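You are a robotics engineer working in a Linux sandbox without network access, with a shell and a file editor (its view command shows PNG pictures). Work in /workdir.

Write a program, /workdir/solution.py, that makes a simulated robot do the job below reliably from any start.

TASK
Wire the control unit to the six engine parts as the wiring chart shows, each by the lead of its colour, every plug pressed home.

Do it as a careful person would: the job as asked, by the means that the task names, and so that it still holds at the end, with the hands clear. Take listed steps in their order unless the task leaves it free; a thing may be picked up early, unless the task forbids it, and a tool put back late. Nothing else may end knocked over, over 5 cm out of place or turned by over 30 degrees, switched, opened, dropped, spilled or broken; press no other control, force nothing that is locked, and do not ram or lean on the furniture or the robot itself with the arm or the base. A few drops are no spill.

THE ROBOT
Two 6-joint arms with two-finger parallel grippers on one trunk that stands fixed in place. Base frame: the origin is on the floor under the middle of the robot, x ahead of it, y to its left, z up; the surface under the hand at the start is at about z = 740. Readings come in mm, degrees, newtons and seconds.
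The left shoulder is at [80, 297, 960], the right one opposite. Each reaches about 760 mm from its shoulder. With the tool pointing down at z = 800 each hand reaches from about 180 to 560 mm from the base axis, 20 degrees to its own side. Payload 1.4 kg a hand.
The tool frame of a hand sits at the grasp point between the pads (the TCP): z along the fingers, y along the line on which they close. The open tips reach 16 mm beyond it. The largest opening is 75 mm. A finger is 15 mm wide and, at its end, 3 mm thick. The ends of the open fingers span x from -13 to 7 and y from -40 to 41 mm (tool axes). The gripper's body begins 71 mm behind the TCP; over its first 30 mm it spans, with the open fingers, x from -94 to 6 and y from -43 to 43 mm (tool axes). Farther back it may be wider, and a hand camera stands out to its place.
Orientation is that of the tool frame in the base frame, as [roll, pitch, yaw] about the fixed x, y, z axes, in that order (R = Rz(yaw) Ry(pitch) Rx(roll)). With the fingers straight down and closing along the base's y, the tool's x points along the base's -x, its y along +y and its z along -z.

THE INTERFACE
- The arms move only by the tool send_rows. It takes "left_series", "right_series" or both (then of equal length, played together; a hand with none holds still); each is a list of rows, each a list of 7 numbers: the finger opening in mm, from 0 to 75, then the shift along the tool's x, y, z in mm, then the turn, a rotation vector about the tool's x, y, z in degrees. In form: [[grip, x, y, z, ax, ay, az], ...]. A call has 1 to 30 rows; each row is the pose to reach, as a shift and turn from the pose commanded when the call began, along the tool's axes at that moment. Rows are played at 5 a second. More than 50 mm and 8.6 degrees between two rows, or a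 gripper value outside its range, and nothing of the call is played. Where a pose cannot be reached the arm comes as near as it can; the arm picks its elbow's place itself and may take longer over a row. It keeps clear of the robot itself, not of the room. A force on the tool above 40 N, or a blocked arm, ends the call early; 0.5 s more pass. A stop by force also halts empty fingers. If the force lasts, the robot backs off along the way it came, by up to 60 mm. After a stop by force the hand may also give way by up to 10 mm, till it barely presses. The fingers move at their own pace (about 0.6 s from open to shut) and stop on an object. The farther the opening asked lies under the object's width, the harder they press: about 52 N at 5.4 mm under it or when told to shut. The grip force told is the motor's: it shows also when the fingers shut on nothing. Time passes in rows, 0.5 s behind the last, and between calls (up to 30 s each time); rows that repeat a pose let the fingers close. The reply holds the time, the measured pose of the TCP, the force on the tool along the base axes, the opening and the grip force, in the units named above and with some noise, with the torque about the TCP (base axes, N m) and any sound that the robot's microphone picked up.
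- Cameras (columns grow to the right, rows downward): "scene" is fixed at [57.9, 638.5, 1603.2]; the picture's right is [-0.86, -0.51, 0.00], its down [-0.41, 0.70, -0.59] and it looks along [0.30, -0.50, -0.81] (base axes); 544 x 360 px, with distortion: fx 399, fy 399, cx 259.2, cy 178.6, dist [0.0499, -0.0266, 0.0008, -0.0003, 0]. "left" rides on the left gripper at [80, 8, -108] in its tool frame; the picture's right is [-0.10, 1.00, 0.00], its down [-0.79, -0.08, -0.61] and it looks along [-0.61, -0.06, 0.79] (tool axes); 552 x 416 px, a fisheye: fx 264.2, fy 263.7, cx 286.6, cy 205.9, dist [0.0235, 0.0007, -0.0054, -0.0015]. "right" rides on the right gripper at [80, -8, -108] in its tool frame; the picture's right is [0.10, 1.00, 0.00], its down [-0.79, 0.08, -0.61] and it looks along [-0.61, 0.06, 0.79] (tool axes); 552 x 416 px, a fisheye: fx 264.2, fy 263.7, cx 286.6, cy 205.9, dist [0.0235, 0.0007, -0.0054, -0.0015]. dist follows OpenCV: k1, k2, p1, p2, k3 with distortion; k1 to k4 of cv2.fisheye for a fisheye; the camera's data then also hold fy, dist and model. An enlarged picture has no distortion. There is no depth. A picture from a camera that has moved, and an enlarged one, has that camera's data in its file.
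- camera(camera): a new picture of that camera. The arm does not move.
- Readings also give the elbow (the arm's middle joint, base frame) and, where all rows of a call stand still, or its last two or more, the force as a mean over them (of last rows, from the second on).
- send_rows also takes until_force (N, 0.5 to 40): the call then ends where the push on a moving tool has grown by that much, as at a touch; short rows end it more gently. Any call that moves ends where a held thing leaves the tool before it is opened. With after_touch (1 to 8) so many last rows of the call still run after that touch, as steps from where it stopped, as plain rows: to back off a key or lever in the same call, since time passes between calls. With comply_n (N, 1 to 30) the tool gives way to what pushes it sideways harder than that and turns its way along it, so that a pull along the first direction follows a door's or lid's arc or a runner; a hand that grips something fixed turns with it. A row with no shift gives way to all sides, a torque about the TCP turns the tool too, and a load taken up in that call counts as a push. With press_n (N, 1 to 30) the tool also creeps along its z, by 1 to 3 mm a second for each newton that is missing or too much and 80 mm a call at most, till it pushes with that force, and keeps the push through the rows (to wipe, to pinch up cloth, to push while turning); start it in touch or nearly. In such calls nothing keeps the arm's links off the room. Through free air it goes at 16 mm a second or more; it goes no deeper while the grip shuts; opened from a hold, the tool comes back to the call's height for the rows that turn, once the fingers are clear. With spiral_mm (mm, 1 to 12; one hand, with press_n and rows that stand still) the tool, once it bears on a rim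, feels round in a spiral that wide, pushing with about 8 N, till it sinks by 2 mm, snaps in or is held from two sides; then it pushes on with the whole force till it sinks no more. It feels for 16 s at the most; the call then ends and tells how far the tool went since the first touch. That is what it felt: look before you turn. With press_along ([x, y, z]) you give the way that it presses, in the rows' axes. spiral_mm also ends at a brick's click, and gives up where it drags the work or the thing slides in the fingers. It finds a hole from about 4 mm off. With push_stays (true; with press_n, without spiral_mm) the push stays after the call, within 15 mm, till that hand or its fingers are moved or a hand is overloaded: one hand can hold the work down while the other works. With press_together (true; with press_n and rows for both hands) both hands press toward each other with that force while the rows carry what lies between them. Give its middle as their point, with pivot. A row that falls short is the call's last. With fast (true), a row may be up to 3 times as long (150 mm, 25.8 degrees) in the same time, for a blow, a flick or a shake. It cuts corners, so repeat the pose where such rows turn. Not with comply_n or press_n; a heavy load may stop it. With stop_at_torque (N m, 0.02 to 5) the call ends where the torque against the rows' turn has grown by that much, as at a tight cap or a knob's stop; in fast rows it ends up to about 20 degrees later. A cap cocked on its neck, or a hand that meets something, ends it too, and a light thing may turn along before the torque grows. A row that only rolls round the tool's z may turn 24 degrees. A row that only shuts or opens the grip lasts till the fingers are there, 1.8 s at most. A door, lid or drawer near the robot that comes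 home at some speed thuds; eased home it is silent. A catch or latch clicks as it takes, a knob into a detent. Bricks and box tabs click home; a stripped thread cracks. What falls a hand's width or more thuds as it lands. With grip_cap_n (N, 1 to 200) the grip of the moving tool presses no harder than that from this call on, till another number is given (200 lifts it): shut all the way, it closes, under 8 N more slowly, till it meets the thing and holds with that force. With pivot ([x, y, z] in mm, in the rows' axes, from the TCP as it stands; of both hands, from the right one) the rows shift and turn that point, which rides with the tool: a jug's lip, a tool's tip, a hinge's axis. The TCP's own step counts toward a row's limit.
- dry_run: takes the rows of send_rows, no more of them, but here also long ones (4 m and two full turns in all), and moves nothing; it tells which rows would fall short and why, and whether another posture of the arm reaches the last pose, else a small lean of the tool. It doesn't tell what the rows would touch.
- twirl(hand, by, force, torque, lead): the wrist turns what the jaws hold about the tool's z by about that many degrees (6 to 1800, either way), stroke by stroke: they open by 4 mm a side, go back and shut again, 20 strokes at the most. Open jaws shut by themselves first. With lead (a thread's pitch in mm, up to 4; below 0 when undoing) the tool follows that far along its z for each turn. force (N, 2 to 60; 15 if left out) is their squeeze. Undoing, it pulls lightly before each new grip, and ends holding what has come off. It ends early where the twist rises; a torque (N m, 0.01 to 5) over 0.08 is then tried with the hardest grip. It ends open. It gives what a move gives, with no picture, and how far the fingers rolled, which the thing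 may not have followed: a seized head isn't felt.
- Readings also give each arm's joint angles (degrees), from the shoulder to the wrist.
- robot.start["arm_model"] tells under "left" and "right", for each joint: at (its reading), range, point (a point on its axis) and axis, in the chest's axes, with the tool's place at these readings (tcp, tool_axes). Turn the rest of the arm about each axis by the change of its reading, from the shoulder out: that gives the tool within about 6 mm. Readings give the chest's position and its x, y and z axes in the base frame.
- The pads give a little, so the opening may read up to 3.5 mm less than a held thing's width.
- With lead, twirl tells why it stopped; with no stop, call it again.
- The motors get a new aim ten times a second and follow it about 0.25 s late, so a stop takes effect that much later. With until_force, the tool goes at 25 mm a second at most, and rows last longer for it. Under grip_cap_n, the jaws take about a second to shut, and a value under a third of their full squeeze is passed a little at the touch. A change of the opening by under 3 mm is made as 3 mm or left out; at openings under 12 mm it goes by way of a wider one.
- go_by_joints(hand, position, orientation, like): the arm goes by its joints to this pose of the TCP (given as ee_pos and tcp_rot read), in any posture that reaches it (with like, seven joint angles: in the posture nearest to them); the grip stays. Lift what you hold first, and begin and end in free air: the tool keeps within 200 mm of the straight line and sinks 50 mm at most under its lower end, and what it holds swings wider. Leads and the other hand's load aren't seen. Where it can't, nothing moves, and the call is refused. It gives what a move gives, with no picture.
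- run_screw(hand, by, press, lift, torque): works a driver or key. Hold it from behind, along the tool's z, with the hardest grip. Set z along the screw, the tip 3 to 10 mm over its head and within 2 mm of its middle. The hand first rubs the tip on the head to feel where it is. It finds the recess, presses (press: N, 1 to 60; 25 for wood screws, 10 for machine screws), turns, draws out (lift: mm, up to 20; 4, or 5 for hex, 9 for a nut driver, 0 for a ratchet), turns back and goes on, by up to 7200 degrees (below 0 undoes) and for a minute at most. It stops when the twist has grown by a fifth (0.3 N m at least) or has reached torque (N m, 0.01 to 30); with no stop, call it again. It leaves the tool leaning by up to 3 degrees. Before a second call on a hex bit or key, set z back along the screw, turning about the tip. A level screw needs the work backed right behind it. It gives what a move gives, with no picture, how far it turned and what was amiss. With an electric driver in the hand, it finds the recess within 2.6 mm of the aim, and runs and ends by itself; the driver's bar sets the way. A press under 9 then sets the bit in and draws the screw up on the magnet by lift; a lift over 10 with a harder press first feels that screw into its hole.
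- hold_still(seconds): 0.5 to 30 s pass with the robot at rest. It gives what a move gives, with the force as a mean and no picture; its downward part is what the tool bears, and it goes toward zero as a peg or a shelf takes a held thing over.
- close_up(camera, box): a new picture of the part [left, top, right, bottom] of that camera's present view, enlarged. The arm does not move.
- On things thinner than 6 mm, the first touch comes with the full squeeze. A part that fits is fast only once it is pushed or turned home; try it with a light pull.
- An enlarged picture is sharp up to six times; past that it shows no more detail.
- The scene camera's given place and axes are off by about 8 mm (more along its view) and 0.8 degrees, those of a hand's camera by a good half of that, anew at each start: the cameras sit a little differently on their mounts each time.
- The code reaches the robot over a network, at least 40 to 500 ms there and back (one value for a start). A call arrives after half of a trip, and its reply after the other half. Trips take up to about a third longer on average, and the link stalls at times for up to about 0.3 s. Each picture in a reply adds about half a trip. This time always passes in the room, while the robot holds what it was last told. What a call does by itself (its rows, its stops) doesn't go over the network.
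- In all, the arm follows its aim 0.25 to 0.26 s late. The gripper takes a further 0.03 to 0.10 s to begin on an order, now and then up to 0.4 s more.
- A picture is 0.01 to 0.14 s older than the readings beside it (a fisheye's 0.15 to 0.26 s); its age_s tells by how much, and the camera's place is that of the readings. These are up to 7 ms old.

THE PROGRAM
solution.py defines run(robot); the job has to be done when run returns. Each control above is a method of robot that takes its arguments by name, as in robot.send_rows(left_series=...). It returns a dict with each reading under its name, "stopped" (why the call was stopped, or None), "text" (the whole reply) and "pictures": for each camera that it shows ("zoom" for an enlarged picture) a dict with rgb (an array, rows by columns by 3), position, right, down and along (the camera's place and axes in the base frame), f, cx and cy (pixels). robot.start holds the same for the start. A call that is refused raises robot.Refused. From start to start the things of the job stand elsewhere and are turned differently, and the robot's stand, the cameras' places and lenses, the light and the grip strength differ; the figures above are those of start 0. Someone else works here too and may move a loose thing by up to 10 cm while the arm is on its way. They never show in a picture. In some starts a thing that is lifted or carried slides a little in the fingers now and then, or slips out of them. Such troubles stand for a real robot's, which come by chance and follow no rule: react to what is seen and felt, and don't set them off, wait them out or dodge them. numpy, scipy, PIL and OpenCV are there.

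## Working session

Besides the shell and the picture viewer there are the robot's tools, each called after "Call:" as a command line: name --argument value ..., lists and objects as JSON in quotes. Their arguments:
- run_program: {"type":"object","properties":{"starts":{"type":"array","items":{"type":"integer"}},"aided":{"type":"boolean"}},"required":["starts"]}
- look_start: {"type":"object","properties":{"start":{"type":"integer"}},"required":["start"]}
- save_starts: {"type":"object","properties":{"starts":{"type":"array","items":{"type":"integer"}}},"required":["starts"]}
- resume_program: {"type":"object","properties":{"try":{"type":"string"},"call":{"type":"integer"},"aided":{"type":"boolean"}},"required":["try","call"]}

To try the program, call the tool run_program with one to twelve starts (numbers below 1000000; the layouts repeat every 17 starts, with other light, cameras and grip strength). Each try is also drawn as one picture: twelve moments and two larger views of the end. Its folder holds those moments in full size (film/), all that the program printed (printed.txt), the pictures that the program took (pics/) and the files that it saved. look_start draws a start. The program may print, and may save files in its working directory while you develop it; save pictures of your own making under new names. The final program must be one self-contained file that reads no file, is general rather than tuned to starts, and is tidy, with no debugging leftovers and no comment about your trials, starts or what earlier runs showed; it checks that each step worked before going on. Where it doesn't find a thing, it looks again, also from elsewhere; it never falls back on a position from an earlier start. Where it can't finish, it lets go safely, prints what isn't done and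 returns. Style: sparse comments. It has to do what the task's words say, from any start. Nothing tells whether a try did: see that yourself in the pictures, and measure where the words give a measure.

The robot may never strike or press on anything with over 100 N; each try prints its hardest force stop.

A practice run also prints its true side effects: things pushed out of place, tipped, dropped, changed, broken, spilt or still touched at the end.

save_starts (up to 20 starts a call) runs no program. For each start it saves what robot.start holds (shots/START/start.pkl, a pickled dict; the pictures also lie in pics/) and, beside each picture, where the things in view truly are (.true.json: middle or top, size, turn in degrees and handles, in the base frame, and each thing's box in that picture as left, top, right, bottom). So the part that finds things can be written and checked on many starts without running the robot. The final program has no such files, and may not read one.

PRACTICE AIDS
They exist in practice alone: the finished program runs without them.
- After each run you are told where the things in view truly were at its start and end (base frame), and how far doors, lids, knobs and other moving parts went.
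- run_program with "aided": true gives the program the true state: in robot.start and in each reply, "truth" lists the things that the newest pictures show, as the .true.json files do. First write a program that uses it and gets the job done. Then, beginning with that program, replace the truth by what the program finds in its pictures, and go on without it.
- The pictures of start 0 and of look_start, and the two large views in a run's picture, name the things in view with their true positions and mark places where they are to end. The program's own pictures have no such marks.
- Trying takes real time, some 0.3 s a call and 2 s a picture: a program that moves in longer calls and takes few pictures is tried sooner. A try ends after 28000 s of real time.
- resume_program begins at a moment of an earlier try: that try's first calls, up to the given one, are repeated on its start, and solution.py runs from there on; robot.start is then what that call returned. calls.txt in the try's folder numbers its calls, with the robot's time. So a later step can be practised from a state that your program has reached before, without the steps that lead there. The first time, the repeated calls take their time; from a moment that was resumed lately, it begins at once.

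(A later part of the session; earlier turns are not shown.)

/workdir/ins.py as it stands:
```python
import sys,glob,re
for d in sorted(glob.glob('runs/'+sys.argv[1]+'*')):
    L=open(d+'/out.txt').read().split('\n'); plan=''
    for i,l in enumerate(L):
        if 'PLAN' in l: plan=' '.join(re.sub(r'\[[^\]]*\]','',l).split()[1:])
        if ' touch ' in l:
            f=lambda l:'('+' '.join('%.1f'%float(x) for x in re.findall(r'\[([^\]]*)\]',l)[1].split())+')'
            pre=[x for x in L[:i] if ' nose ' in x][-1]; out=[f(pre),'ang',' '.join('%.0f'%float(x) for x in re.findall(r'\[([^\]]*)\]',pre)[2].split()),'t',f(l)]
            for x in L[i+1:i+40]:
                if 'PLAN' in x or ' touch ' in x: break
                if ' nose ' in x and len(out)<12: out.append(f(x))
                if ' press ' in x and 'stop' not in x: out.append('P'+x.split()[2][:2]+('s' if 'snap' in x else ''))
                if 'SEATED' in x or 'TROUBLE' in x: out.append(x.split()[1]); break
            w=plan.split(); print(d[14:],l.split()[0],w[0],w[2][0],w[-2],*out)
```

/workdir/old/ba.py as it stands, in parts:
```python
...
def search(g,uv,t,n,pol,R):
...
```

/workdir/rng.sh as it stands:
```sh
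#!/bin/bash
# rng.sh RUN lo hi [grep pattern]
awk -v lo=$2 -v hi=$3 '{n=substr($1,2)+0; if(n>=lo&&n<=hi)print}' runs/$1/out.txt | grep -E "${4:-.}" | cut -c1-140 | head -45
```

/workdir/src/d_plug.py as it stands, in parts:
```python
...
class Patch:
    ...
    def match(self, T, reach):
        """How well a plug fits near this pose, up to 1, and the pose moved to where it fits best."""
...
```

View /workdir/v/m.png

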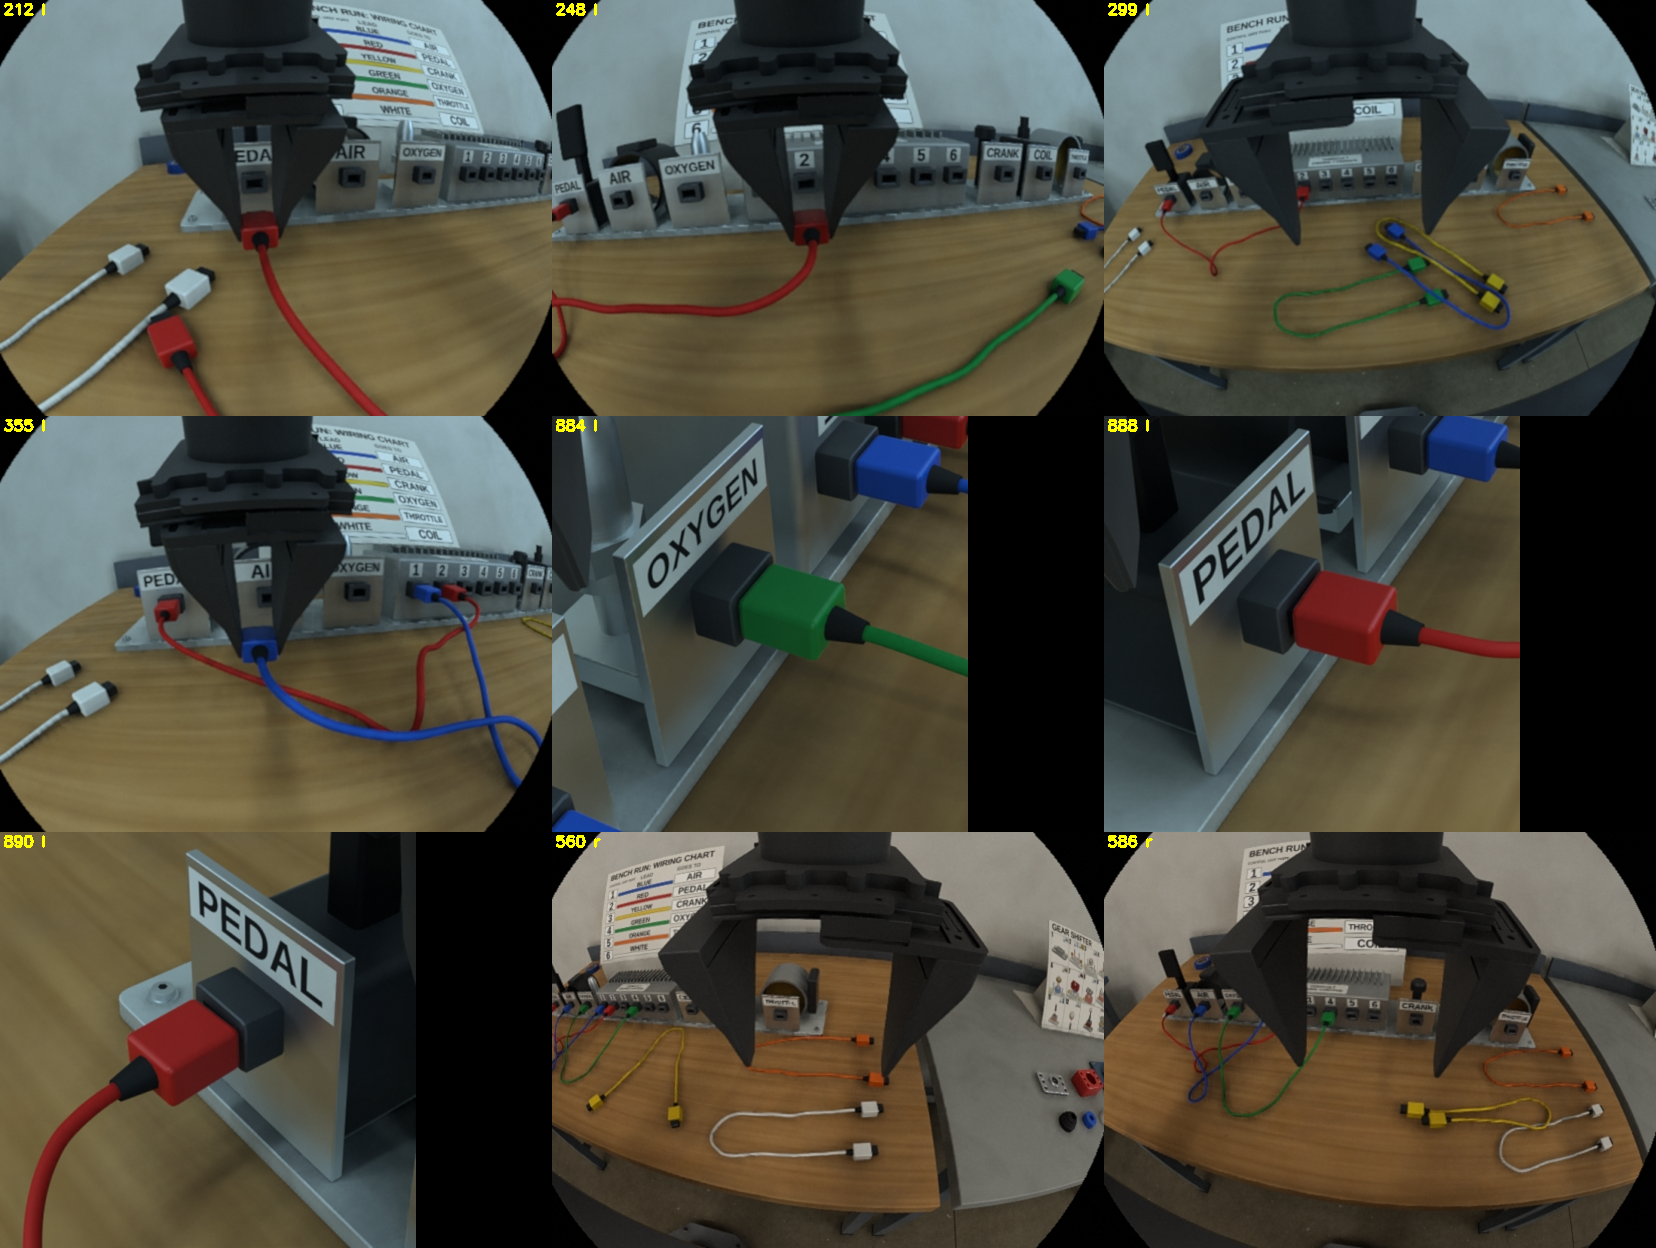

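```bash
cd /workdir && cat > t41.py <<'E'
import glob,re,sys,numpy as np
rows=[]
for d in sorted(sum([glob.glob('runs/'+r+'_*') for r in sys.argv[1:]],[])):
    for l in open(d+'/out.txt'):
        m=re.match(r'\[(\d+)\] audit (\S+) (\w+) (\S+) (\S+) (\S+) \[(.*)\]',l)
        if m: rows.append((d[5:],int(m[1]),m[2],m[3][0],*map(float,m.groups()[3:6]),*map(float,m[7].split())))
A=np.array([r[4:] for r in rows]); ok=(A[:,1]+A[:,2]>.7)&(A[:,2]>.35)
gap=1.1-A[:,3]
print(len(A),ok.sum(),np.percentile(gap[ok],[1,10,25,50,75,90,95]).round(2),np.percentile(np.abs(A[ok,8]),[50,75,90,95]).round(2),np.percentile(np.abs(A[ok,7]),[50,75,90,95]).round(2))
for r,g,o in zip(rows,gap,ok):
    if o and (g>.6 or abs(r[-1])>2 or abs(r[-2])>3): print(r[0][-2:],r[1:7],round(g,1),r[-2:])
E
python3 t41.py 029
```

```text
175 167 [-0.73 -0.53 -0.36 -0.12  0.18  1.08  1.66] [0.51 0.86 1.56 2.71] [0.67 1.04 1.68 2.01]
32 (888, 'PEDAL', 'l', 0.77, 0.62, 0.62) 1.7 (-0.21, 4.39)
32 (890, 'PEDAL', 'l', 0.8, 0.68, 0.68) 0.8 (-0.89, 4.47)
33 (918, 'PEDAL', 'l', 0.73, 0.62, 0.61) 1.2 (0.56, 2.08)
34 (919, 'PEDAL', 'l', 0.76, 0.61, 0.62) 1.4 (-0.13, 1.09)
34 (921, 'PEDAL', 'l', 0.8, 0.65, 0.62) 1.3 (0.22, 1.54)
34 (923, 'PEDAL', 'l', 0.95, 0.63, 0.61) 1.6 (-0.04, 0.46)
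35 (927, 'COIL', 'r', 0.75, 0.61, 0.76) 3.2 (-1.83, -2.34)
35 (930, 'COIL', 'l', 0.82, 0.4, 0.82) 2.8 (-2.26, -1.55)
35 (933, 'COIL', 'r', 0.99, 0.58, 0.74) 3.4 (-2.43, -2.01)
37 (937, 'PEDAL', 'l', 0.78, 0.61, 0.64) 1.3 (0.79, 1.33)
37 (939, 'PEDAL', 'l', 0.8, 0.66, 0.74) 0.8 (1.12, 0.32)
40 (412, '1', 'l', 0.71, 0.67, 0.65) 5.4 (-2.09, -2.75)
40 (415, '1', 'r', 0.73, 0.7, 0.64) 5.8 (-1.37, -0.55)
40 (418, '1', 'l', 0.97, 0.64, 0.85) 5.1 (-2.59, -2.47)
40 (431, '1', 'l', 0.73, 0.63, 0.76) 0.9 (-2.09, 0.58)
41 (1031, '1', 'r', 0.95, 0.68, 0.74) 0.8 (0.21, -1.57)
42 (1067, 'PEDAL', 'l', 0.73, 0.6, 0.6) 1.3 (0.95, 2.96)
42 (1069, 'PEDAL', 'l', 0.8, 0.66, 0.75) 0.5 (0.23, 2.61)
43 (796, '2', 'l', 0.72, 0.55, 0.48) 4.4 (0.67, 5.22)
43 (816, '2', 'l', 0.72, 0.6, 0.6) 1.0 (-1.06, 0.15)
43 (818, '1', 'l', 0.75, 0.63, 0.71) 2.0 (-1.73, 3.18)
43 (820, '1', 'l', 0.77, 0.68, 0.74) 1.6 (-2.94, 2.4)
43 (823, '1', 'r', 0.95, 0.61, 0.63) 1.4 (-2.97, 3.26)
43 (838, '1', 'l', 0.76, 0.64, 0.75) 0.7 (-1.85, 0.91)
43 (840, 'OXYGEN', 'l', 0.74, 0.62, 0.67) 1.0 (3.94, 3.65)
43 (1281, 'OXYGEN', 'r', 0.71, 0.66, 0.99) 0.2 (1.86, 2.85)
```

```bash
cd /workdir && ./rng.sh 029_start33 776 817 "PLAN|grip|held|nose|press|touch|TROUBLE|down"; echo; ./rng.sh 029_start36 105 142 "PLAN|grip|held|nose|press|touch|TROUBLE|down"; echo; ./rng.sh 029_start37 700 731 "PLAN|grip|held|nose|press|touch|TROUBLE|down"; echo;  ./rng.sh 029_start42 205 238 "PLAN|grip|held|nose|press|touch|TROUBLE|down"; echo; ./rng.sh 029_start40 350 392 "PLAN|grip|held|nose|press|touch|TROUBLE|down"
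```

```text
[778] PLAN orange [-130.45 -383.99] -74.14 right (31 False 0) THROTTLE 6.15
[790] down 0.25 -24 4 [ 0.91 -3.2  -2.15] [-0.2  1.2 -1.8]
[791] grip 19.0
[794] held 0.57 0.9 0.9 [ 0.59  1.    0.05  0.06 -0.4  -0.09] 19.0
[802] held 0.51 0.9 0.9 [-0.07  0.03  0.14 -0.06 -0.   -0.16] 19.0
[802] nose [-68.73  10.37  -0.87] [-0.2   0.46 -0.4 ] [-0.5  1.6  1.4]
[805] held 0.55 0.88 0.88 [ 0.17 -0.03 -0.11 -0.38 -0.02 -0.01] 19.0
[805] nose [-33.91   5.81   0.22] [-0.24  0.21 -0.2 ] [-2.5 -0.8  0.4]
[807] held 0.63 0.8 0.8 [ 0.08 -0.03 -0.01  0.15 -0.21 -0.1 ] 19.0
[807] nose [-22.89   3.42   0.62] [-0.09 -0.02 -0.3 ] [-2.3 -0.7  0.6]
[809] held 0.55 0.78 0.78 [ 0.32  0.04 -0.12  0.41 -0.22 -0.02] 19.0
[809] nose [-11.2    2.41  -1.05] [ 0.32 -0.35 -0.32] [-3.8 -0.3  0.1]
[811] held 0.63 0.9 0.9 [-0.12 -0.05 -0.    0.04  0.28  0.02] 19.0
[811] nose [-3.7   0.99 -0.25] [ 0.27  0.02 -0.25] [-3.4  0.6  1.2]
[812] touch [ 1.94 -1.21  1.31]
[813] press 5 [ 1.82 -0.51  0.53] [-8.6 -1.1  1.9] False
[814] held 0.63 0.87 0.87 [ 0.21  0.07 -0.09  0.05 -0.05  0.28] 19.0
[814] nose [ 1.83 -1.7   0.86] [ 0.15 -0.24 -0.06] [-8.6 -1.1  1.9]
[815] press stop the right arm stopped short: stopped in row 11 (right hand): the arm was blocked; the commanded pose is now the measured on
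[815] press 22.0 [-12.68  -1.81  -3.16] [-1.8 -0.5  0.1] False
[816] held 0.4 0.79 0.79 [-1.52 -0.06  0.75  0.15  0.39 -0.1 ] 19.0
[816] nose [-12.38  -5.07  -3.44] [-0.07  3.71 -0.11] [-1.8 -0.5  0.1]
[816] TROUBLE the orange plug does not go into socket THROTTLE

[112] down 0.26 12 4.0 [ 1.16 -1.38 -1.05] [-1.6 -0.7  0. ]
[113] grip 18.7
[115] held 0.34 0.9 0.59 [-1.84  0.33 -0.15  0.02  0.77 -0.25] 18.7
[123] held 0.56 1.0 1.0 [ 0.06  0.12 -0.1   0.1   0.   -0.3 ] 18.7
[123] nose [-68.62  -3.23  -2.25] [-0.42  0.35  0.05] [-1.6 -1.1  0.9]
[126] held 0.5 0.97 0.98 [-0.09 -0.06  0.02  0.03  0.1   0.03] 18.7
[126] nose [-36.99  -0.07   2.  ] [ 0.15  0.36 -0.14] [-1.7 -1.1 -0.6]
[128] held 0.59 0.98 0.98 [-0.1   0.05  0.07 -0.17 -0.04  0.11] 18.7
[128] nose [-21.79  -1.38  -0.04] [0.16 0.28 0.03] [-2.2 -1.1  0.8]
[130] held 0.58 0.96 0.96 [ 0.28 -0.04 -0.17 -0.09 -0.08  0.01] 18.7
[130] nose [-12.83   0.33   0.41] [-0.01  0.22 -0.01] [-3.2 -2.2  0.7]
[132] held 0.61 0.93 0.93 [-0.01 -0.03  0.03  0.01 -0.02 -0.07] 18.7
[132] nose [-3.93 -0.22 -1.62] [0.07 0.34 0.01] [-3.7 -1.5  0.7]
[133] touch [ 2.01  0.42 -1.25]
[134] press 5 [ 2.14 -2.97  1.21] [-9.2 -1.9 -0.2] False
[135] held 0.6 0.92 0.92 [ 0.15  0.01 -0.11  0.01 -0.06  0.12] 18.7
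[135] nose [ 2.08 -2.77 -1.18] [-0.25  0.42  0.26] [-9.2 -1.9 -0.2]
[136] press 5 [-0.03  0.27  0.02] [-7.2 -1.8  2.1] False
[137] held 0.61 0.92 0.92 [-0.16  0.04  0.14 -0.03 -0.01  0.01] 18.7
[137] nose [ 1.71 -2.61 -1.09] [-0.53  0.81  0.2 ] [-7.2 -1.8  2.1]
[138] press 5 [0.02 0.97 0.49] [-6.9 -3.1  0.3] False
[139] held 0.6 0.91 0.91 [-0.03 -0.02 -0.01  0.06  0.02  0.02] 18.7
[139] nose [ 1.68 -1.77 -0.85] [-0.41  0.82  0.07] [-6.9 -3.1  0.3]
[140] press 22.0 [-1.67  3.04 -1.15] [-2.2 -2.4  1.7] False
[141] held 0.6 0.92 0.92 [ 0.07  0.01 -0.04  0.07 -0.02  0.08] 18.7
[141] nose [ 1.65  0.71 -2.1 ] [-0.88  2.11  0.84] [-2.2 -2.4  1.7]
[141] TROUBLE the red plug does not go into socket PEDAL

[706] down 0.0 0 0.0 [-1.2  -1.86  0.6 ] [-5.  -2.3  4.2]
[707] grip 19.2
[709] held 0.57 0.69 0.71 [ 0.17  0.72  0.4  -0.34 -0.39 -0.55] 19.2
[714] held 0.51 0.78 0.78 [ 0.24  0.1  -0.18 -0.4   0.13  0.02] 19.2
[714] nose [-67.73  -2.13   0.86] [-0.44  0.06  0.18] [-1.1 -1.5  1. ]
[717] held 0.53 0.8 0.8 [ 0.08  0.04 -0.02 -0.48 -0.05  0.05] 19.2
[717] nose [-35.12   3.77   0.52] [-0.45 -0.34  0.02] [-4.2 -3.9 -0.1]
[719] held 0.55 0.79 0.79 [ 0.16 -0.03 -0.1  -0.59  0.03 -0.1 ] 19.2
[719] nose [-21.99  -0.52  -0.01] [-1.09 -0.22  0.01] [-5.4 -5.1  0.1]
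[721] held 0.53 0.82 0.82 [-0.05  0.    0.14 -0.19 -0.51 -0.1 ] 19.2
[721] nose [-13.07  -0.65   0.01] [-1.29 -0.83 -0.18] [-7.3 -6.4  0.5]
[723] held 0.55 0.9 0.9 [-0.36 -0.03  0.1  -0.87  0.5   0.03] 19.2
[723] nose [-3.9   0.1  -0.29] [-2.18 -0.32 -0.17] [-7.  -6.1 -0.3]
[724] touch [0.59 0.36 0.28]
[725] press 5 [ 4.21 -0.14  0.47] [-10.3  -4.8  -0.4] False
[726] held 0.56 0.86 0.86 [-0.17 -0.03  0.08 -0.38  0.02  0.03] 19.0
[726] nose [2.69 0.66 0.74] [-2.67 -0.4  -0.1 ] [-10.3  -4.8  -0.4]
[727] press 22.0 [-1.28  0.41  0.85] [2.  4.  4.9] False
[728] held 0.58 0.88 0.88 [-0.04  0.    0.    0.06 -0.01 -0.05] 19.0
[728] nose [2.68 0.5  0.61] [-3.27  1.11  0.52] [2.  4.  4.9]
[729] press stop the right arm stopped short: stopped in row 10 (right hand): the force on the tool passed its limit at 40 N (the readings a
[729] press 28.0 [-5.75 -5.56  2.21] [-6.  -4.8  0. ] False
[730] held 0.37 0.73 0.73 [-0.45 -0.06  0.21  0.12  0.27 -0.19] 19.0
[730] nose [-4.33 -5.47  1.25] [-3.57  4.43  0.16] [-6.  -4.8  0. ]
[730] TROUBLE the white plug does not go into socket 6

[211] down 0.0 0 0.0 [ 0.88 -0.06  1.1 ] [ 0.4 -1.3  4.6]
[212] grip 19.7
[214] held 0.56 0.65 0.65 [-0.88 -0.37  0.66 -0.55  0.21  0.64] 19.6
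[221] held 0.55 0.75 0.74 [ 0.03 -0.08 -0.29 -0.46  0.12 -0.  ] 19.3
[221] nose [-68.84  -3.05  -2.85] [-1.02  0.47 -0.16] [-1.4 -2.   1.9]
[224] held 0.53 0.97 0.93 [-0.9   0.09  0.21 -0.72  0.3  -0.04] 19.0
[224] nose [-38.28   2.94   1.64] [-0.93  0.48 -0.24] [-3.9 -2.8  0.2]
[226] held 0.59 0.91 0.91 [ 0.2  -0.01 -0.06 -0.68 -0.14  0.01] 19.0
[226] nose [-21.68   0.29  -0.78] [-1.55  0.52 -0.23] [-2.9 -1.   1.2]
[228] held 0.61 0.97 0.97 [ 0.39 -0.03 -0.15 -0.88 -0.15  0.09] 19.0
[228] nose [-12.21   0.32   0.01] [-2.32  0.31 -0.08] [-1.7 -1.  -0.2]
[230] held 0.58 0.93 0.93 [ 0.13  0.03 -0.07 -0.39 -0.03  0.14] 19.0
[230] nose [-3.53 -0.33 -1.21] [-2.76  0.32  0.  ] [-3.4 -0.9  0.6]
[231] touch [1.43 0.3  0.5 ]
[232] press 5 [ 3.28 -0.66  0.58] [-7.8 -1.7 -1.6] False
[233] held 0.6 0.87 0.87 [ 0.03 -0.    0.   -0.01  0.04 -0.06] 19.0
[233] nose [ 3.27 -0.46  0.36] [-2.71 -0.11 -0.1 ] [-7.8 -1.7 -1.6]
[234] press 22.0 [-0.18  0.57 -0.54] [-3.8 -1.   1.6] False
[235] held 0.59 0.81 0.81 [ 0.1   0.   -0.06  0.42 -0.1  -0.1 ] 19.0
[235] nose [3.8  0.01 0.13] [-3.    1.73  0.18] [-3.8 -1.   1.6]
[236] press stop the left arm stopped short: stopped in row 10 (left hand): the arm was blocked; the commanded pose is now the measured one
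[236] press 28.0 [-14.98  -6.73  -2.76] [-1.5 -0.5  0.1] False
[237] held 0.49 0.86 0.86 [-0.08  0.01 -0.01  0.37  0.17  0.02] 19.0
[237] nose [-12.6   -6.83  -4.92] [-3.27  6.32  0.39] [-1.5 -0.5  0.1]
[237] TROUBLE the red plug does not go into socket PEDAL

[357] down 0.26 12 4.0 [-2.55 -1.69 -2.39] [-1.1 -1.8 -0.5]
[358] grip 19.1
[361] held 0.73 0.94 0.94 [-10.85   0.06   0.43   0.14   0.4    0.39] 19.1
[368] held 0.62 0.95 0.95 [ 0.09  0.05 -0.15  0.24  0.47 -0.29] 19.1
[368] nose [-68.44  -0.38  -0.66] [ 0.32  0.64 -0.39] [ 0.2 -1.2  1.3]
[371] held 0.61 0.96 0.96 [ 0.09 -0.04 -0.02 -0.23 -0.09 -0.07] 19.1
[371] nose [-32.62  -0.17   1.37] [-0.44 -0.12 -0.13] [-3.7  2.3  1. ]
[373] held 0.62 0.95 0.95 [-0.32  0.03  0.2  -0.31 -0.03 -0.07] 19.1
[373] nose [-23.42   0.39  -0.75] [-0.74 -0.13 -0.3 ] [-2.8  1.  -0.1]
[375] held 0.64 0.94 0.94 [ 0.49  0.   -0.2   0.22 -0.16  0.14] 19.1
[375] nose [-11.99  -0.2   -0.34] [-0.52 -0.27 -0.05] [-3.5  2.3  1.1]
[377] held 0.64 0.95 0.95 [-0.13 -0.    0.02 -0.07  0.01  0.01] 19.1
[377] nose [-4.44 -0.15  0.03] [-0.59 -0.14 -0.05] [-5.9  1.9  0.2]
[378] touch [ 1.55 -0.27  0.6 ]
[379] press 5 [3.39 0.29 0.84] [-9.   2.   0.4] False
[380] held 0.66 0.91 0.91 [ 0.12  0.04 -0.02  0.02 -0.02  0.07] 19.1
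[380] nose [ 3.39 -0.62  0.48] [-0.39 -0.33 -0.07] [-9.   2.   0.4]
[381] press 22.0 [ 4.47  0.09 -1.09] [-5.6  3.1  1.1] False
[382] held 0.65 0.92 0.92 [ 0.04  0.   -0.03  0.    0.02  0.01] 19.1
[382] nose [ 9.42 -0.22  0.39] [-0.38 -0.3   0.04] [-5.6  3.1  1.1]
[383] press stop the left arm stopped short: stopped in row 10 (left hand): the arm was blocked (hand on something outside); the commanded p
[383] press 28.0 [-0.47  0.58  1.14] [-1.7  0.3 -4.8] False
[384] held 0.63 0.9 0.9 [ 0.11  0.01 -0.04 -0.04 -0.04 -0.04] 19.1
[384] nose [ 9.61 -0.21  0.26] [-1.08  0.4   0.14] [-1.7  0.3 -4.8]
[385] press stop the left arm stopped short: stopped in row 12 (left hand): the arm was blocked (hand on something outside); the commanded p
[385] press 34.0 [0.5  0.09 0.32] [-1.9  0.2 -4.8] False
[386] held 0.61 0.93 0.93 [-0.23 -0.01  0.12  0.11  0.03 -0.04] 19.1
[386] nose [ 9.43 -0.19  0.31] [-1.76  0.77  0.13] [-1.9  0.2 -4.8]
[387] press stop the left arm stopped short: stopped in row 12 (left hand): the arm was blocked (hand on something outside); the commanded p
[387] press 38.0 [0.51 0.19 0.27] [-4.8  0.3 -4.8] False
[388] held 0.62 0.94 0.94 [ 0.12  0.01 -0.06  0.11 -0.04  0.02] 19.1
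[388] nose [ 9.54 -0.14  0.25] [-1.91  0.82 -0.01] [-4.8  0.3 -4.8]
[388] TROUBLE the blue plug does not go into socket 1
[391] TROUBLE in recover the left arm stopped short: stopped in row 20 (left hand): the arm was blocked; the commanded pose is now the measu
```

```bash
cd /workdir && (python3 ins.py 029; python3 ins.py 027) > /tmp/ins.txt; wc -l /tmp/ins.txt; awk '{for(i=1;i<=NF;i++) if($i=="ang") {r=$(i+1); if (r<0) r=-r; if (r>=2) print}}' /tmp/ins.txt | cut -c1-170; echo; grep -v "P22s SEATED" /tmp/ins.txt | cut -c1-220; echo; python3 - <<'E'
import re,numpy as np
d=[]
for l in open('/tmp/ins.txt'):
    m=re.search(r'P5 \((\S+) (\S+) (\S+)\) P22s SEATED',l)
    if m: d.append(list(map(float,m.groups())))
d=np.array(d); print(len(d),np.percentile(d,[0,2,10,25,50,75,90,98,100],axis=0).T.round(1))
print(sorted(map(tuple,d[d[:,0]<2.3].tolist())))
E
```

```text
297 /tmp/ins.txt
37 [724] white r 6 (-3.9 0.1 -0.3) ang -2 -0 -0 t (0.6 0.4 0.3) P5 (2.7 0.7 0.7) P22 (2.7 0.5 0.6) P28 (-4.3 -5.5 1.2) TROUBLE
38 [473] green l OXYGEN (-5.2 -0.4 -0.4) ang -2 -0 0 t (2.8 -0.1 -0.5) P5 (4.8 0.2 0.3) P22s SEATED
40 [575] green l OXYGEN (-4.0 0.7 -0.3) ang -2 -0 0 t (1.7 0.1 -0.0) P5 (3.8 0.3 0.3) P22s SEATED
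42 [231] red l PEDAL (-3.5 -0.3 -1.2) ang -3 0 0 t (1.4 0.3 0.5) P5 (3.3 -0.5 0.4) P22 (3.8 0.0 0.1) P28 (-12.6 -6.8 -4.9) TROUBLE
42 [932] white r 6 (-4.9 0.0 -0.3) ang 2 0 0 t (0.5 0.6 0.2) P5 (2.0 0.7 0.9) P22s SEATED
20 [899] white l 6 (-2.9 -0.1 0.0) ang -2 -0 -0 t (0.0 -0.8 1.1) P5 (1.3 -0.5 1.2) P22s SEATED
25 [475] blue l 1 (-4.5 -0.5 -0.4) ang -2 0 -0 t (1.8 -0.5 0.2) P5 (3.7 -0.4 0.0) P22s SEATED
30 [1730] white l 6 (-4.8 -0.1 0.2) ang -2 -3 0 t (-4.3 0.1 -0.2) P5 (-2.0 -0.2 0.4) P5 (-0.1 -0.1 0.3) P5 (2.2 -0.0 0.0) P22 P28 TROUBLE
31 [845] white r 6 (-4.3 -0.9 -1.1) ang -2 0 1 t (-0.4 0.4 1.1) P5 (1.0 0.5 1.4) P22s SEATED

33 [812] orange r THROTTLE (-3.7 1.0 -0.2) ang 0 0 -0 t (1.9 -1.2 1.3) P5 (1.8 -1.7 0.9) P22 (-12.4 -5.1 -3.4) TROUBLE
35 [914] orange r 5 (-3.8 0.3 -0.1) ang -0 -1 1 t (1.7 -0.3 0.3) P5 (3.7 -1.9 -4.6) P5 (3.0 -1.4 -0.2) P22 (4.0 -0.1 0.1) P28s SEATED
36 [133] red l PEDAL (-3.9 -0.2 -1.6) ang 0 0 0 t (2.0 0.4 -1.2) P5 (2.1 -2.8 -1.2) P5 (1.7 -2.6 -1.1) P5 (1.7 -1.8 -0.8) P22 TROUBLE
37 [724] white r 6 (-3.9 0.1 -0.3) ang -2 -0 -0 t (0.6 0.4 0.3) P5 (2.7 0.7 0.7) P22 (2.7 0.5 0.6) P28 (-4.3 -5.5 1.2) TROUBLE
40 [378] blue l 1 (-4.4 -0.1 0.0) ang -1 -0 -0 t (1.6 -0.3 0.6) P5 (3.4 -0.6 0.5) P22 (9.4 -0.2 0.4) P28 (9.6 -0.2 0.3) P34 P38 TROUBLE
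42 [231] red l PEDAL (-3.5 -0.3 -1.2) ang -3 0 0 t (1.4 0.3 0.5) P5 (3.3 -0.5 0.4) P22 (3.8 0.0 0.1) P28 (-12.6 -6.8 -4.9) TROUBLE
23 [681] orange r THROTTLE (-3.1 0.1 -0.1) ang 1 -1 -0 t (0.8 0.3 -0.1) P5 (3.3 0.2 1.5) P22 (3.7 -0.2 0.8) P28 (-10.4 2.2 -0.4) TROUBLE
23 [870] white r COIL (-3.1 0.9 0.2) ang 0 0 -0 t (-0.5 0.4 -2.0) P5 (-0.9 -0.2 -2.0) P5 (-1.1 1.1 -2.0) P5 (-1.0 1.1 -1.5) P5 P3
26 [999] white r COIL (-2.7 0.3 -0.8) ang -0 -0 -1 t (-1.0 0.3 -1.6) P5 (-1.3 0.0 -1.7) P5 (-1.4 0.3 -1.8) P5 (-1.5 0.1 -0.8) P5 P3
30 [1730] white l 6 (-4.8 -0.1 0.2) ang -2 -3 0 t (-4.3 0.1 -0.2) P5 (-2.0 -0.2 0.4) P5 (-0.1 -0.1 0.3) P5 (2.2 -0.0 0.0) P22 P28 TROUBLE

286 [[ 0.8  1.8  3.   3.8  4.4  5.   5.5  6.2  6.6]
 [-2.2 -1.5 -0.7 -0.5 -0.1  0.2  0.5  0.8  1.6]
 [-0.6 -0.3 -0.1  0.1  0.2  0.3  0.6  1.2  1.4]]
[(0.8, 0.1, 1.4), (1.0, 0.5, 1.4), (1.2, -0.2, 1.0), (1.3, -0.5, 1.2), (1.4, -0.7, 1.2), (1.5, 0.3, 1.3), (1.9, -0.3, 1.2), (2.0, 0.7, 0.9), (2.1, 0.0, 0.9), (2.1, 0.3, 0.3)]
```

```bash
cd /workdir && ./rng.sh 029_start43 495 800 "PLAN|TROUBLE|lay|grip|pinch|HEARD|lag|recentre|best|legs green|SEATED"; python3 maps.py 029_start43 495 860
```

```text
[497] legs green ((1.97 [-228.  384.]) (1.42 [-226.  432.]))
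[497] PLAN stage green left [-194.57  576.36] ([-55. 145.] -130.0 225.0 0.12 4.15 -177.9 -177.9)
[499] recentre 0.98 [-22  -1] 0.0
[501] recentre 0.91 [-1 -2] 0.0
[506] pinch 3.1 [-5.72  1.26  4.56] [-2.5 -0.4  8.2]
[524] best 14.72 None
[524] PLAN green [-195.4     6.71] -127.61 left (31 False 0) None 14.72
[537] grip 13.1
[540] lay [-85. 195.] [ -5.06  12.   -26.  ] 13.1
[558] best 0.12 OXYGEN
[558] PLAN green [-136.65   50.14] -127.01 left (31 False 0) OXYGEN 0.12
[566] grip 19.0
[591] HEARD snap
[593] SEATED OXYGEN
[620] TROUBLE audit: not home 4 None
[625] best 24.72 None
[636] legs green ((1.68 [-98. 160.]) (1.4 [ -2. 298.]) (1.38 [ -4. 338.]))
[636] PLAN stage green left [-62.24 231.87] ([-85.  70.] -90.0 90.0 9.5 10.95 -153.95 -153.95)
[639] recentre 0.56 [29 -7] 0.0
[639] TROUBLE the green lead is no longer there
[658] best inf None
[669] legs green ((1.69 [-94. 162.]) (1.38 [ -4. 334.]) (1.32 [ -6. 168.]) (1.27 [ -2. 308.]))
[669] PLAN stage green left [-85.84 205.81] ([-130.   -5.] -20.0 45.0 8.04 8.32 14.68 14.68)
[672] recentre 0.85 [ 21 -10] 0.0
[674] recentre 0.89 [-5 -1] 0.0
[681] pinch 0.0 [-2.11  0.78  0.11] [-4.5  1.1  8.3]
[681] TROUBLE the fingers did not get the green cable alone
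[703] best inf None
[714] legs green ((1.71 [-98. 162.]) (1.35 [-10. 248.]))
[714] PLAN stage green left [-69.22 230.13] ([-100.   55.] -80.0 90.0 13.5 14.69 -142.4 -142.4)
[717] recentre 0.93 [ 1 33] 0.76
[717] TROUBLE the green lead is no longer there
[736] best 22.98 None
[736] PLAN green [-104.26  166.04] -68.57 left (31 False -20) None 22.98
[742] TROUBLE the green plug has moved
[764] best inf None
[775] legs green ((1.68 [-96. 162.]) (1.34 [-10. 248.]))
[775] PLAN stage green left [-90.96 216.11] ([-100.   25.] -70.0 65.0 15.1 16.03 -130.32 -130.32)
[778] recentre 0.89 [-9 32] 1.0
[780] recentre 0.96 [10 -8] 0.0
[785] pinch 1.9 [-2.59  2.94  1.14] [-0.4  1.6  5.9]
[787] HEARD pop
```

View /workdir/v/m.png

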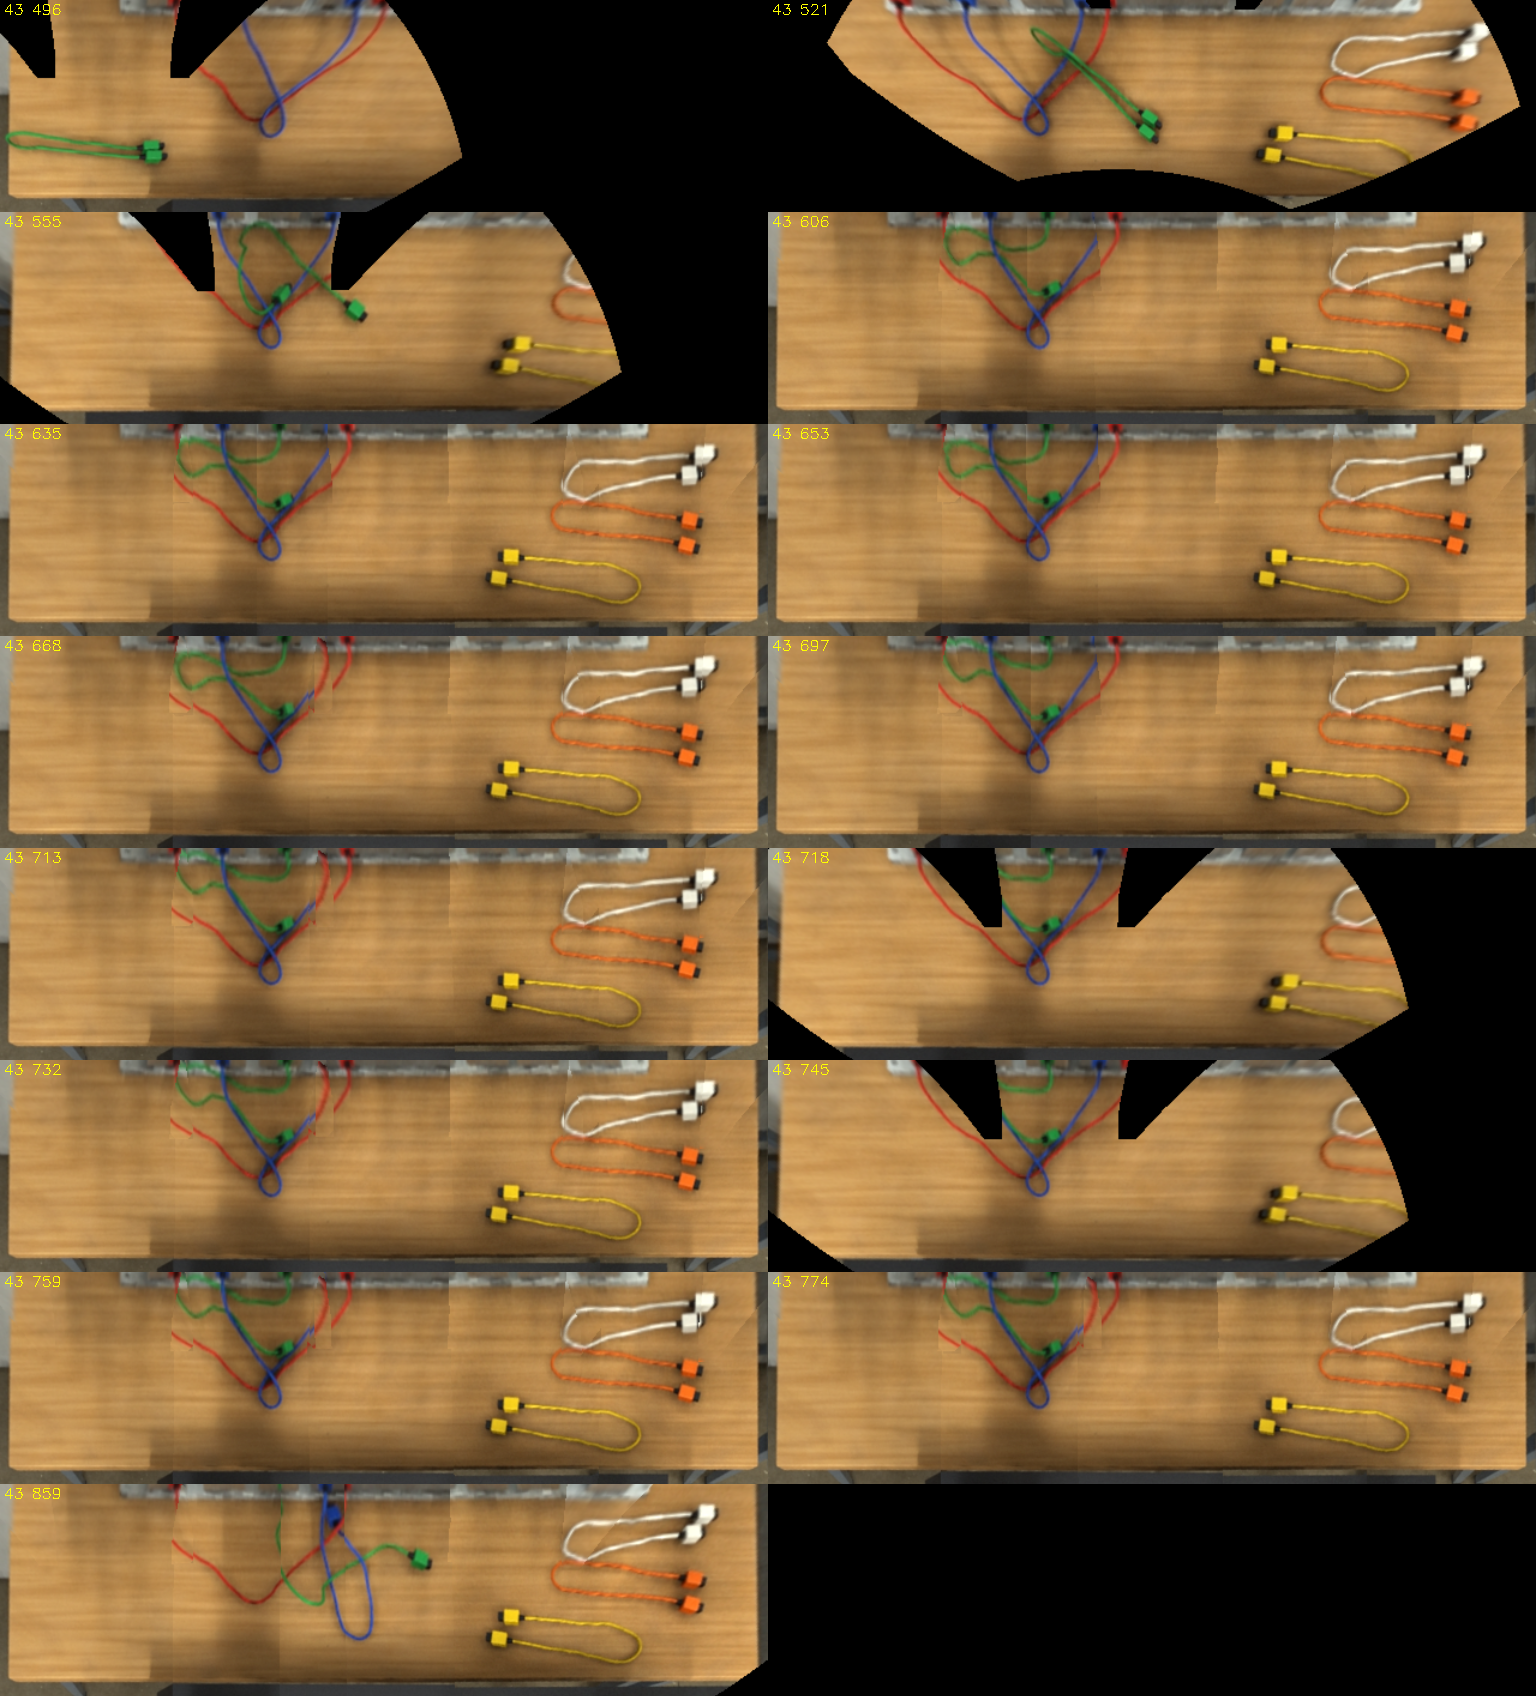

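```bash
cd /workdir && ./rng.sh 029_start41 670 800 "PLAN|TROUBLE|lay|pinch|HEARD|lag|recentre|best|block|over"; ./rng.sh 029_start41 895 935 "PLAN|TROUBLE|lay|pinch|HEARD|lag|recentre|best"; ./rng.sh 029_start42 385 460 "PLAN|TROUBLE|lay|pinch|HEARD|lag|recentre|best";./rng.sh 029_start42 685 760 "PLAN|TROUBLE|lay|pinch|HEARD|lag|recentre|best"; python3 maps.py 029_start41 670 810 029_start42 685 760
```

```text
[678] blockers ((orange 0.02))
[679] over orange white [-156.27 -455.32] 2.28
[679] PLAN park orange right [-246.25 -379.04] ([-250. -575.] 60.0 325.0 6.3 16.34 -1.45 -1.45)
[681] recentre 0.85 [0 0] 0.0
[686] pinch 2.8 [0.37 1.79 4.57] [ 0.1 -0.6  8.6]
[691] HEARD thud
[712] blockers ()
[715] over orange white [-204.07 -499.94] 13.42
[715] PLAN hop orange right [-254.98 -577.94] ([-100.  -65.] -90.0 315.0 4.5 9.82 -145.8 -145.8)
[718] recentre 0.86 [-2  0] 0.0
[723] pinch 3.0 [ 1.1  -2.34  3.81] [ 0.4  0.2 11.3]
[753] blockers ((orange 0.87))
[753] PLAN park orange right [-67.91 -76.85] ([-235. -245.] -50.0 245.0 1.5 6.81 -66.51 -66.51)
[756] recentre 0.76 [ 0 -5] 0.0
[761] pinch 2.5 [-1.15 -1.76  1.39] [-3.4 -3.   5.3]
[785] blockers ((orange 0.25))
[785] PLAN park orange right [-259.51 -291.36] ([-235. -275.] -50.0 225.0 0.9 4.57 -108.26 -108.26)
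[787] TROUBLE the right arm stopped short: out of reach
[799] blockers ((orange 0.25))
[799] PLAN stage white right [ -13.8  -532.22] ([ -85. -470.] 90.0 225.0 0.0 5.36 127.8 127.8)
[897] HEARD snap
[910] PLAN stage orange right [-271.15 -270.96] ([-235. -170.] -60.0 225.0 0.9 5.37 -113.04 -113.04)
[912] TROUBLE the right arm stopped short: out of reach
[924] PLAN stage orange right [-233.58 -233.94] ([-205. -140.] -70.0 225.0 1.3 5.25 -66.76 -66.76)
[927] recentre 0.89 [-1  2] 0.0
[932] pinch 3.0 [-2.6   2.6   5.52] [-0.8 -0.3  7. ]
[386] best inf None
[397] PLAN stage blue left [-94.41  96.03] ([-160.   25.] -30.0 85.0 0.86 2.68 -6.18 -6.18)
[400] recentre 0.68 [-12 -10] 0.02
[402] recentre 0.86 [-14  21] 0.04
[404] recentre 0.86 [0 2] 0.0
[409] pinch 2.7 [ 0.1  -2.43  3.81] [-3.2 -0.6  8.6]
[410] TROUBLE the left arm stopped short: stopped in row 4 (left hand): the held thing left the tool; the commanded pose is now the measured
[416] best inf None
[428] PLAN stage blue left [-70.95  84.41] ([-145.   25.] -40.0 70.0 2.51 4.2 -9.11 -9.11)
[431] recentre 0.86 [18 -2] 0.01
[431] TROUBLE the blue lead is no longer there
[434] best inf None
[445] PLAN stage blue left [-151.91  123.61] ([-190.  100.] -50.0 160.0 3.5 5.49 -5.0 -5.0)
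[448] recentre 0.89 [-1 -2] 0.0
[455] pinch 2.9 [ 0.06 -0.99  0.2 ] [-3.5  1.2 14.3]
[697] PLAN hop yellow right [-163.84 -435.81] ([-145.  -95.] -100.0 295.0 3.5 8.97 179.41 179.41)
[699] recentre 0.85 [1 0] 0.0
[706] pinch 3.4 [-0.09 -0.13 -0.31] [-3.5 -1.7 12.6]
[708] HEARD thud
[734] PLAN stage yellow right [-121.3   -73.19] ([-250. -290.] 50.0 225.0 0.0 0.79 -49.06 -49.06)
[737] recentre 0.93 [1 0] 0.0
[744] pinch 2.9 [3.7  3.51 0.19] [-0.4  0.2  5.2]
```

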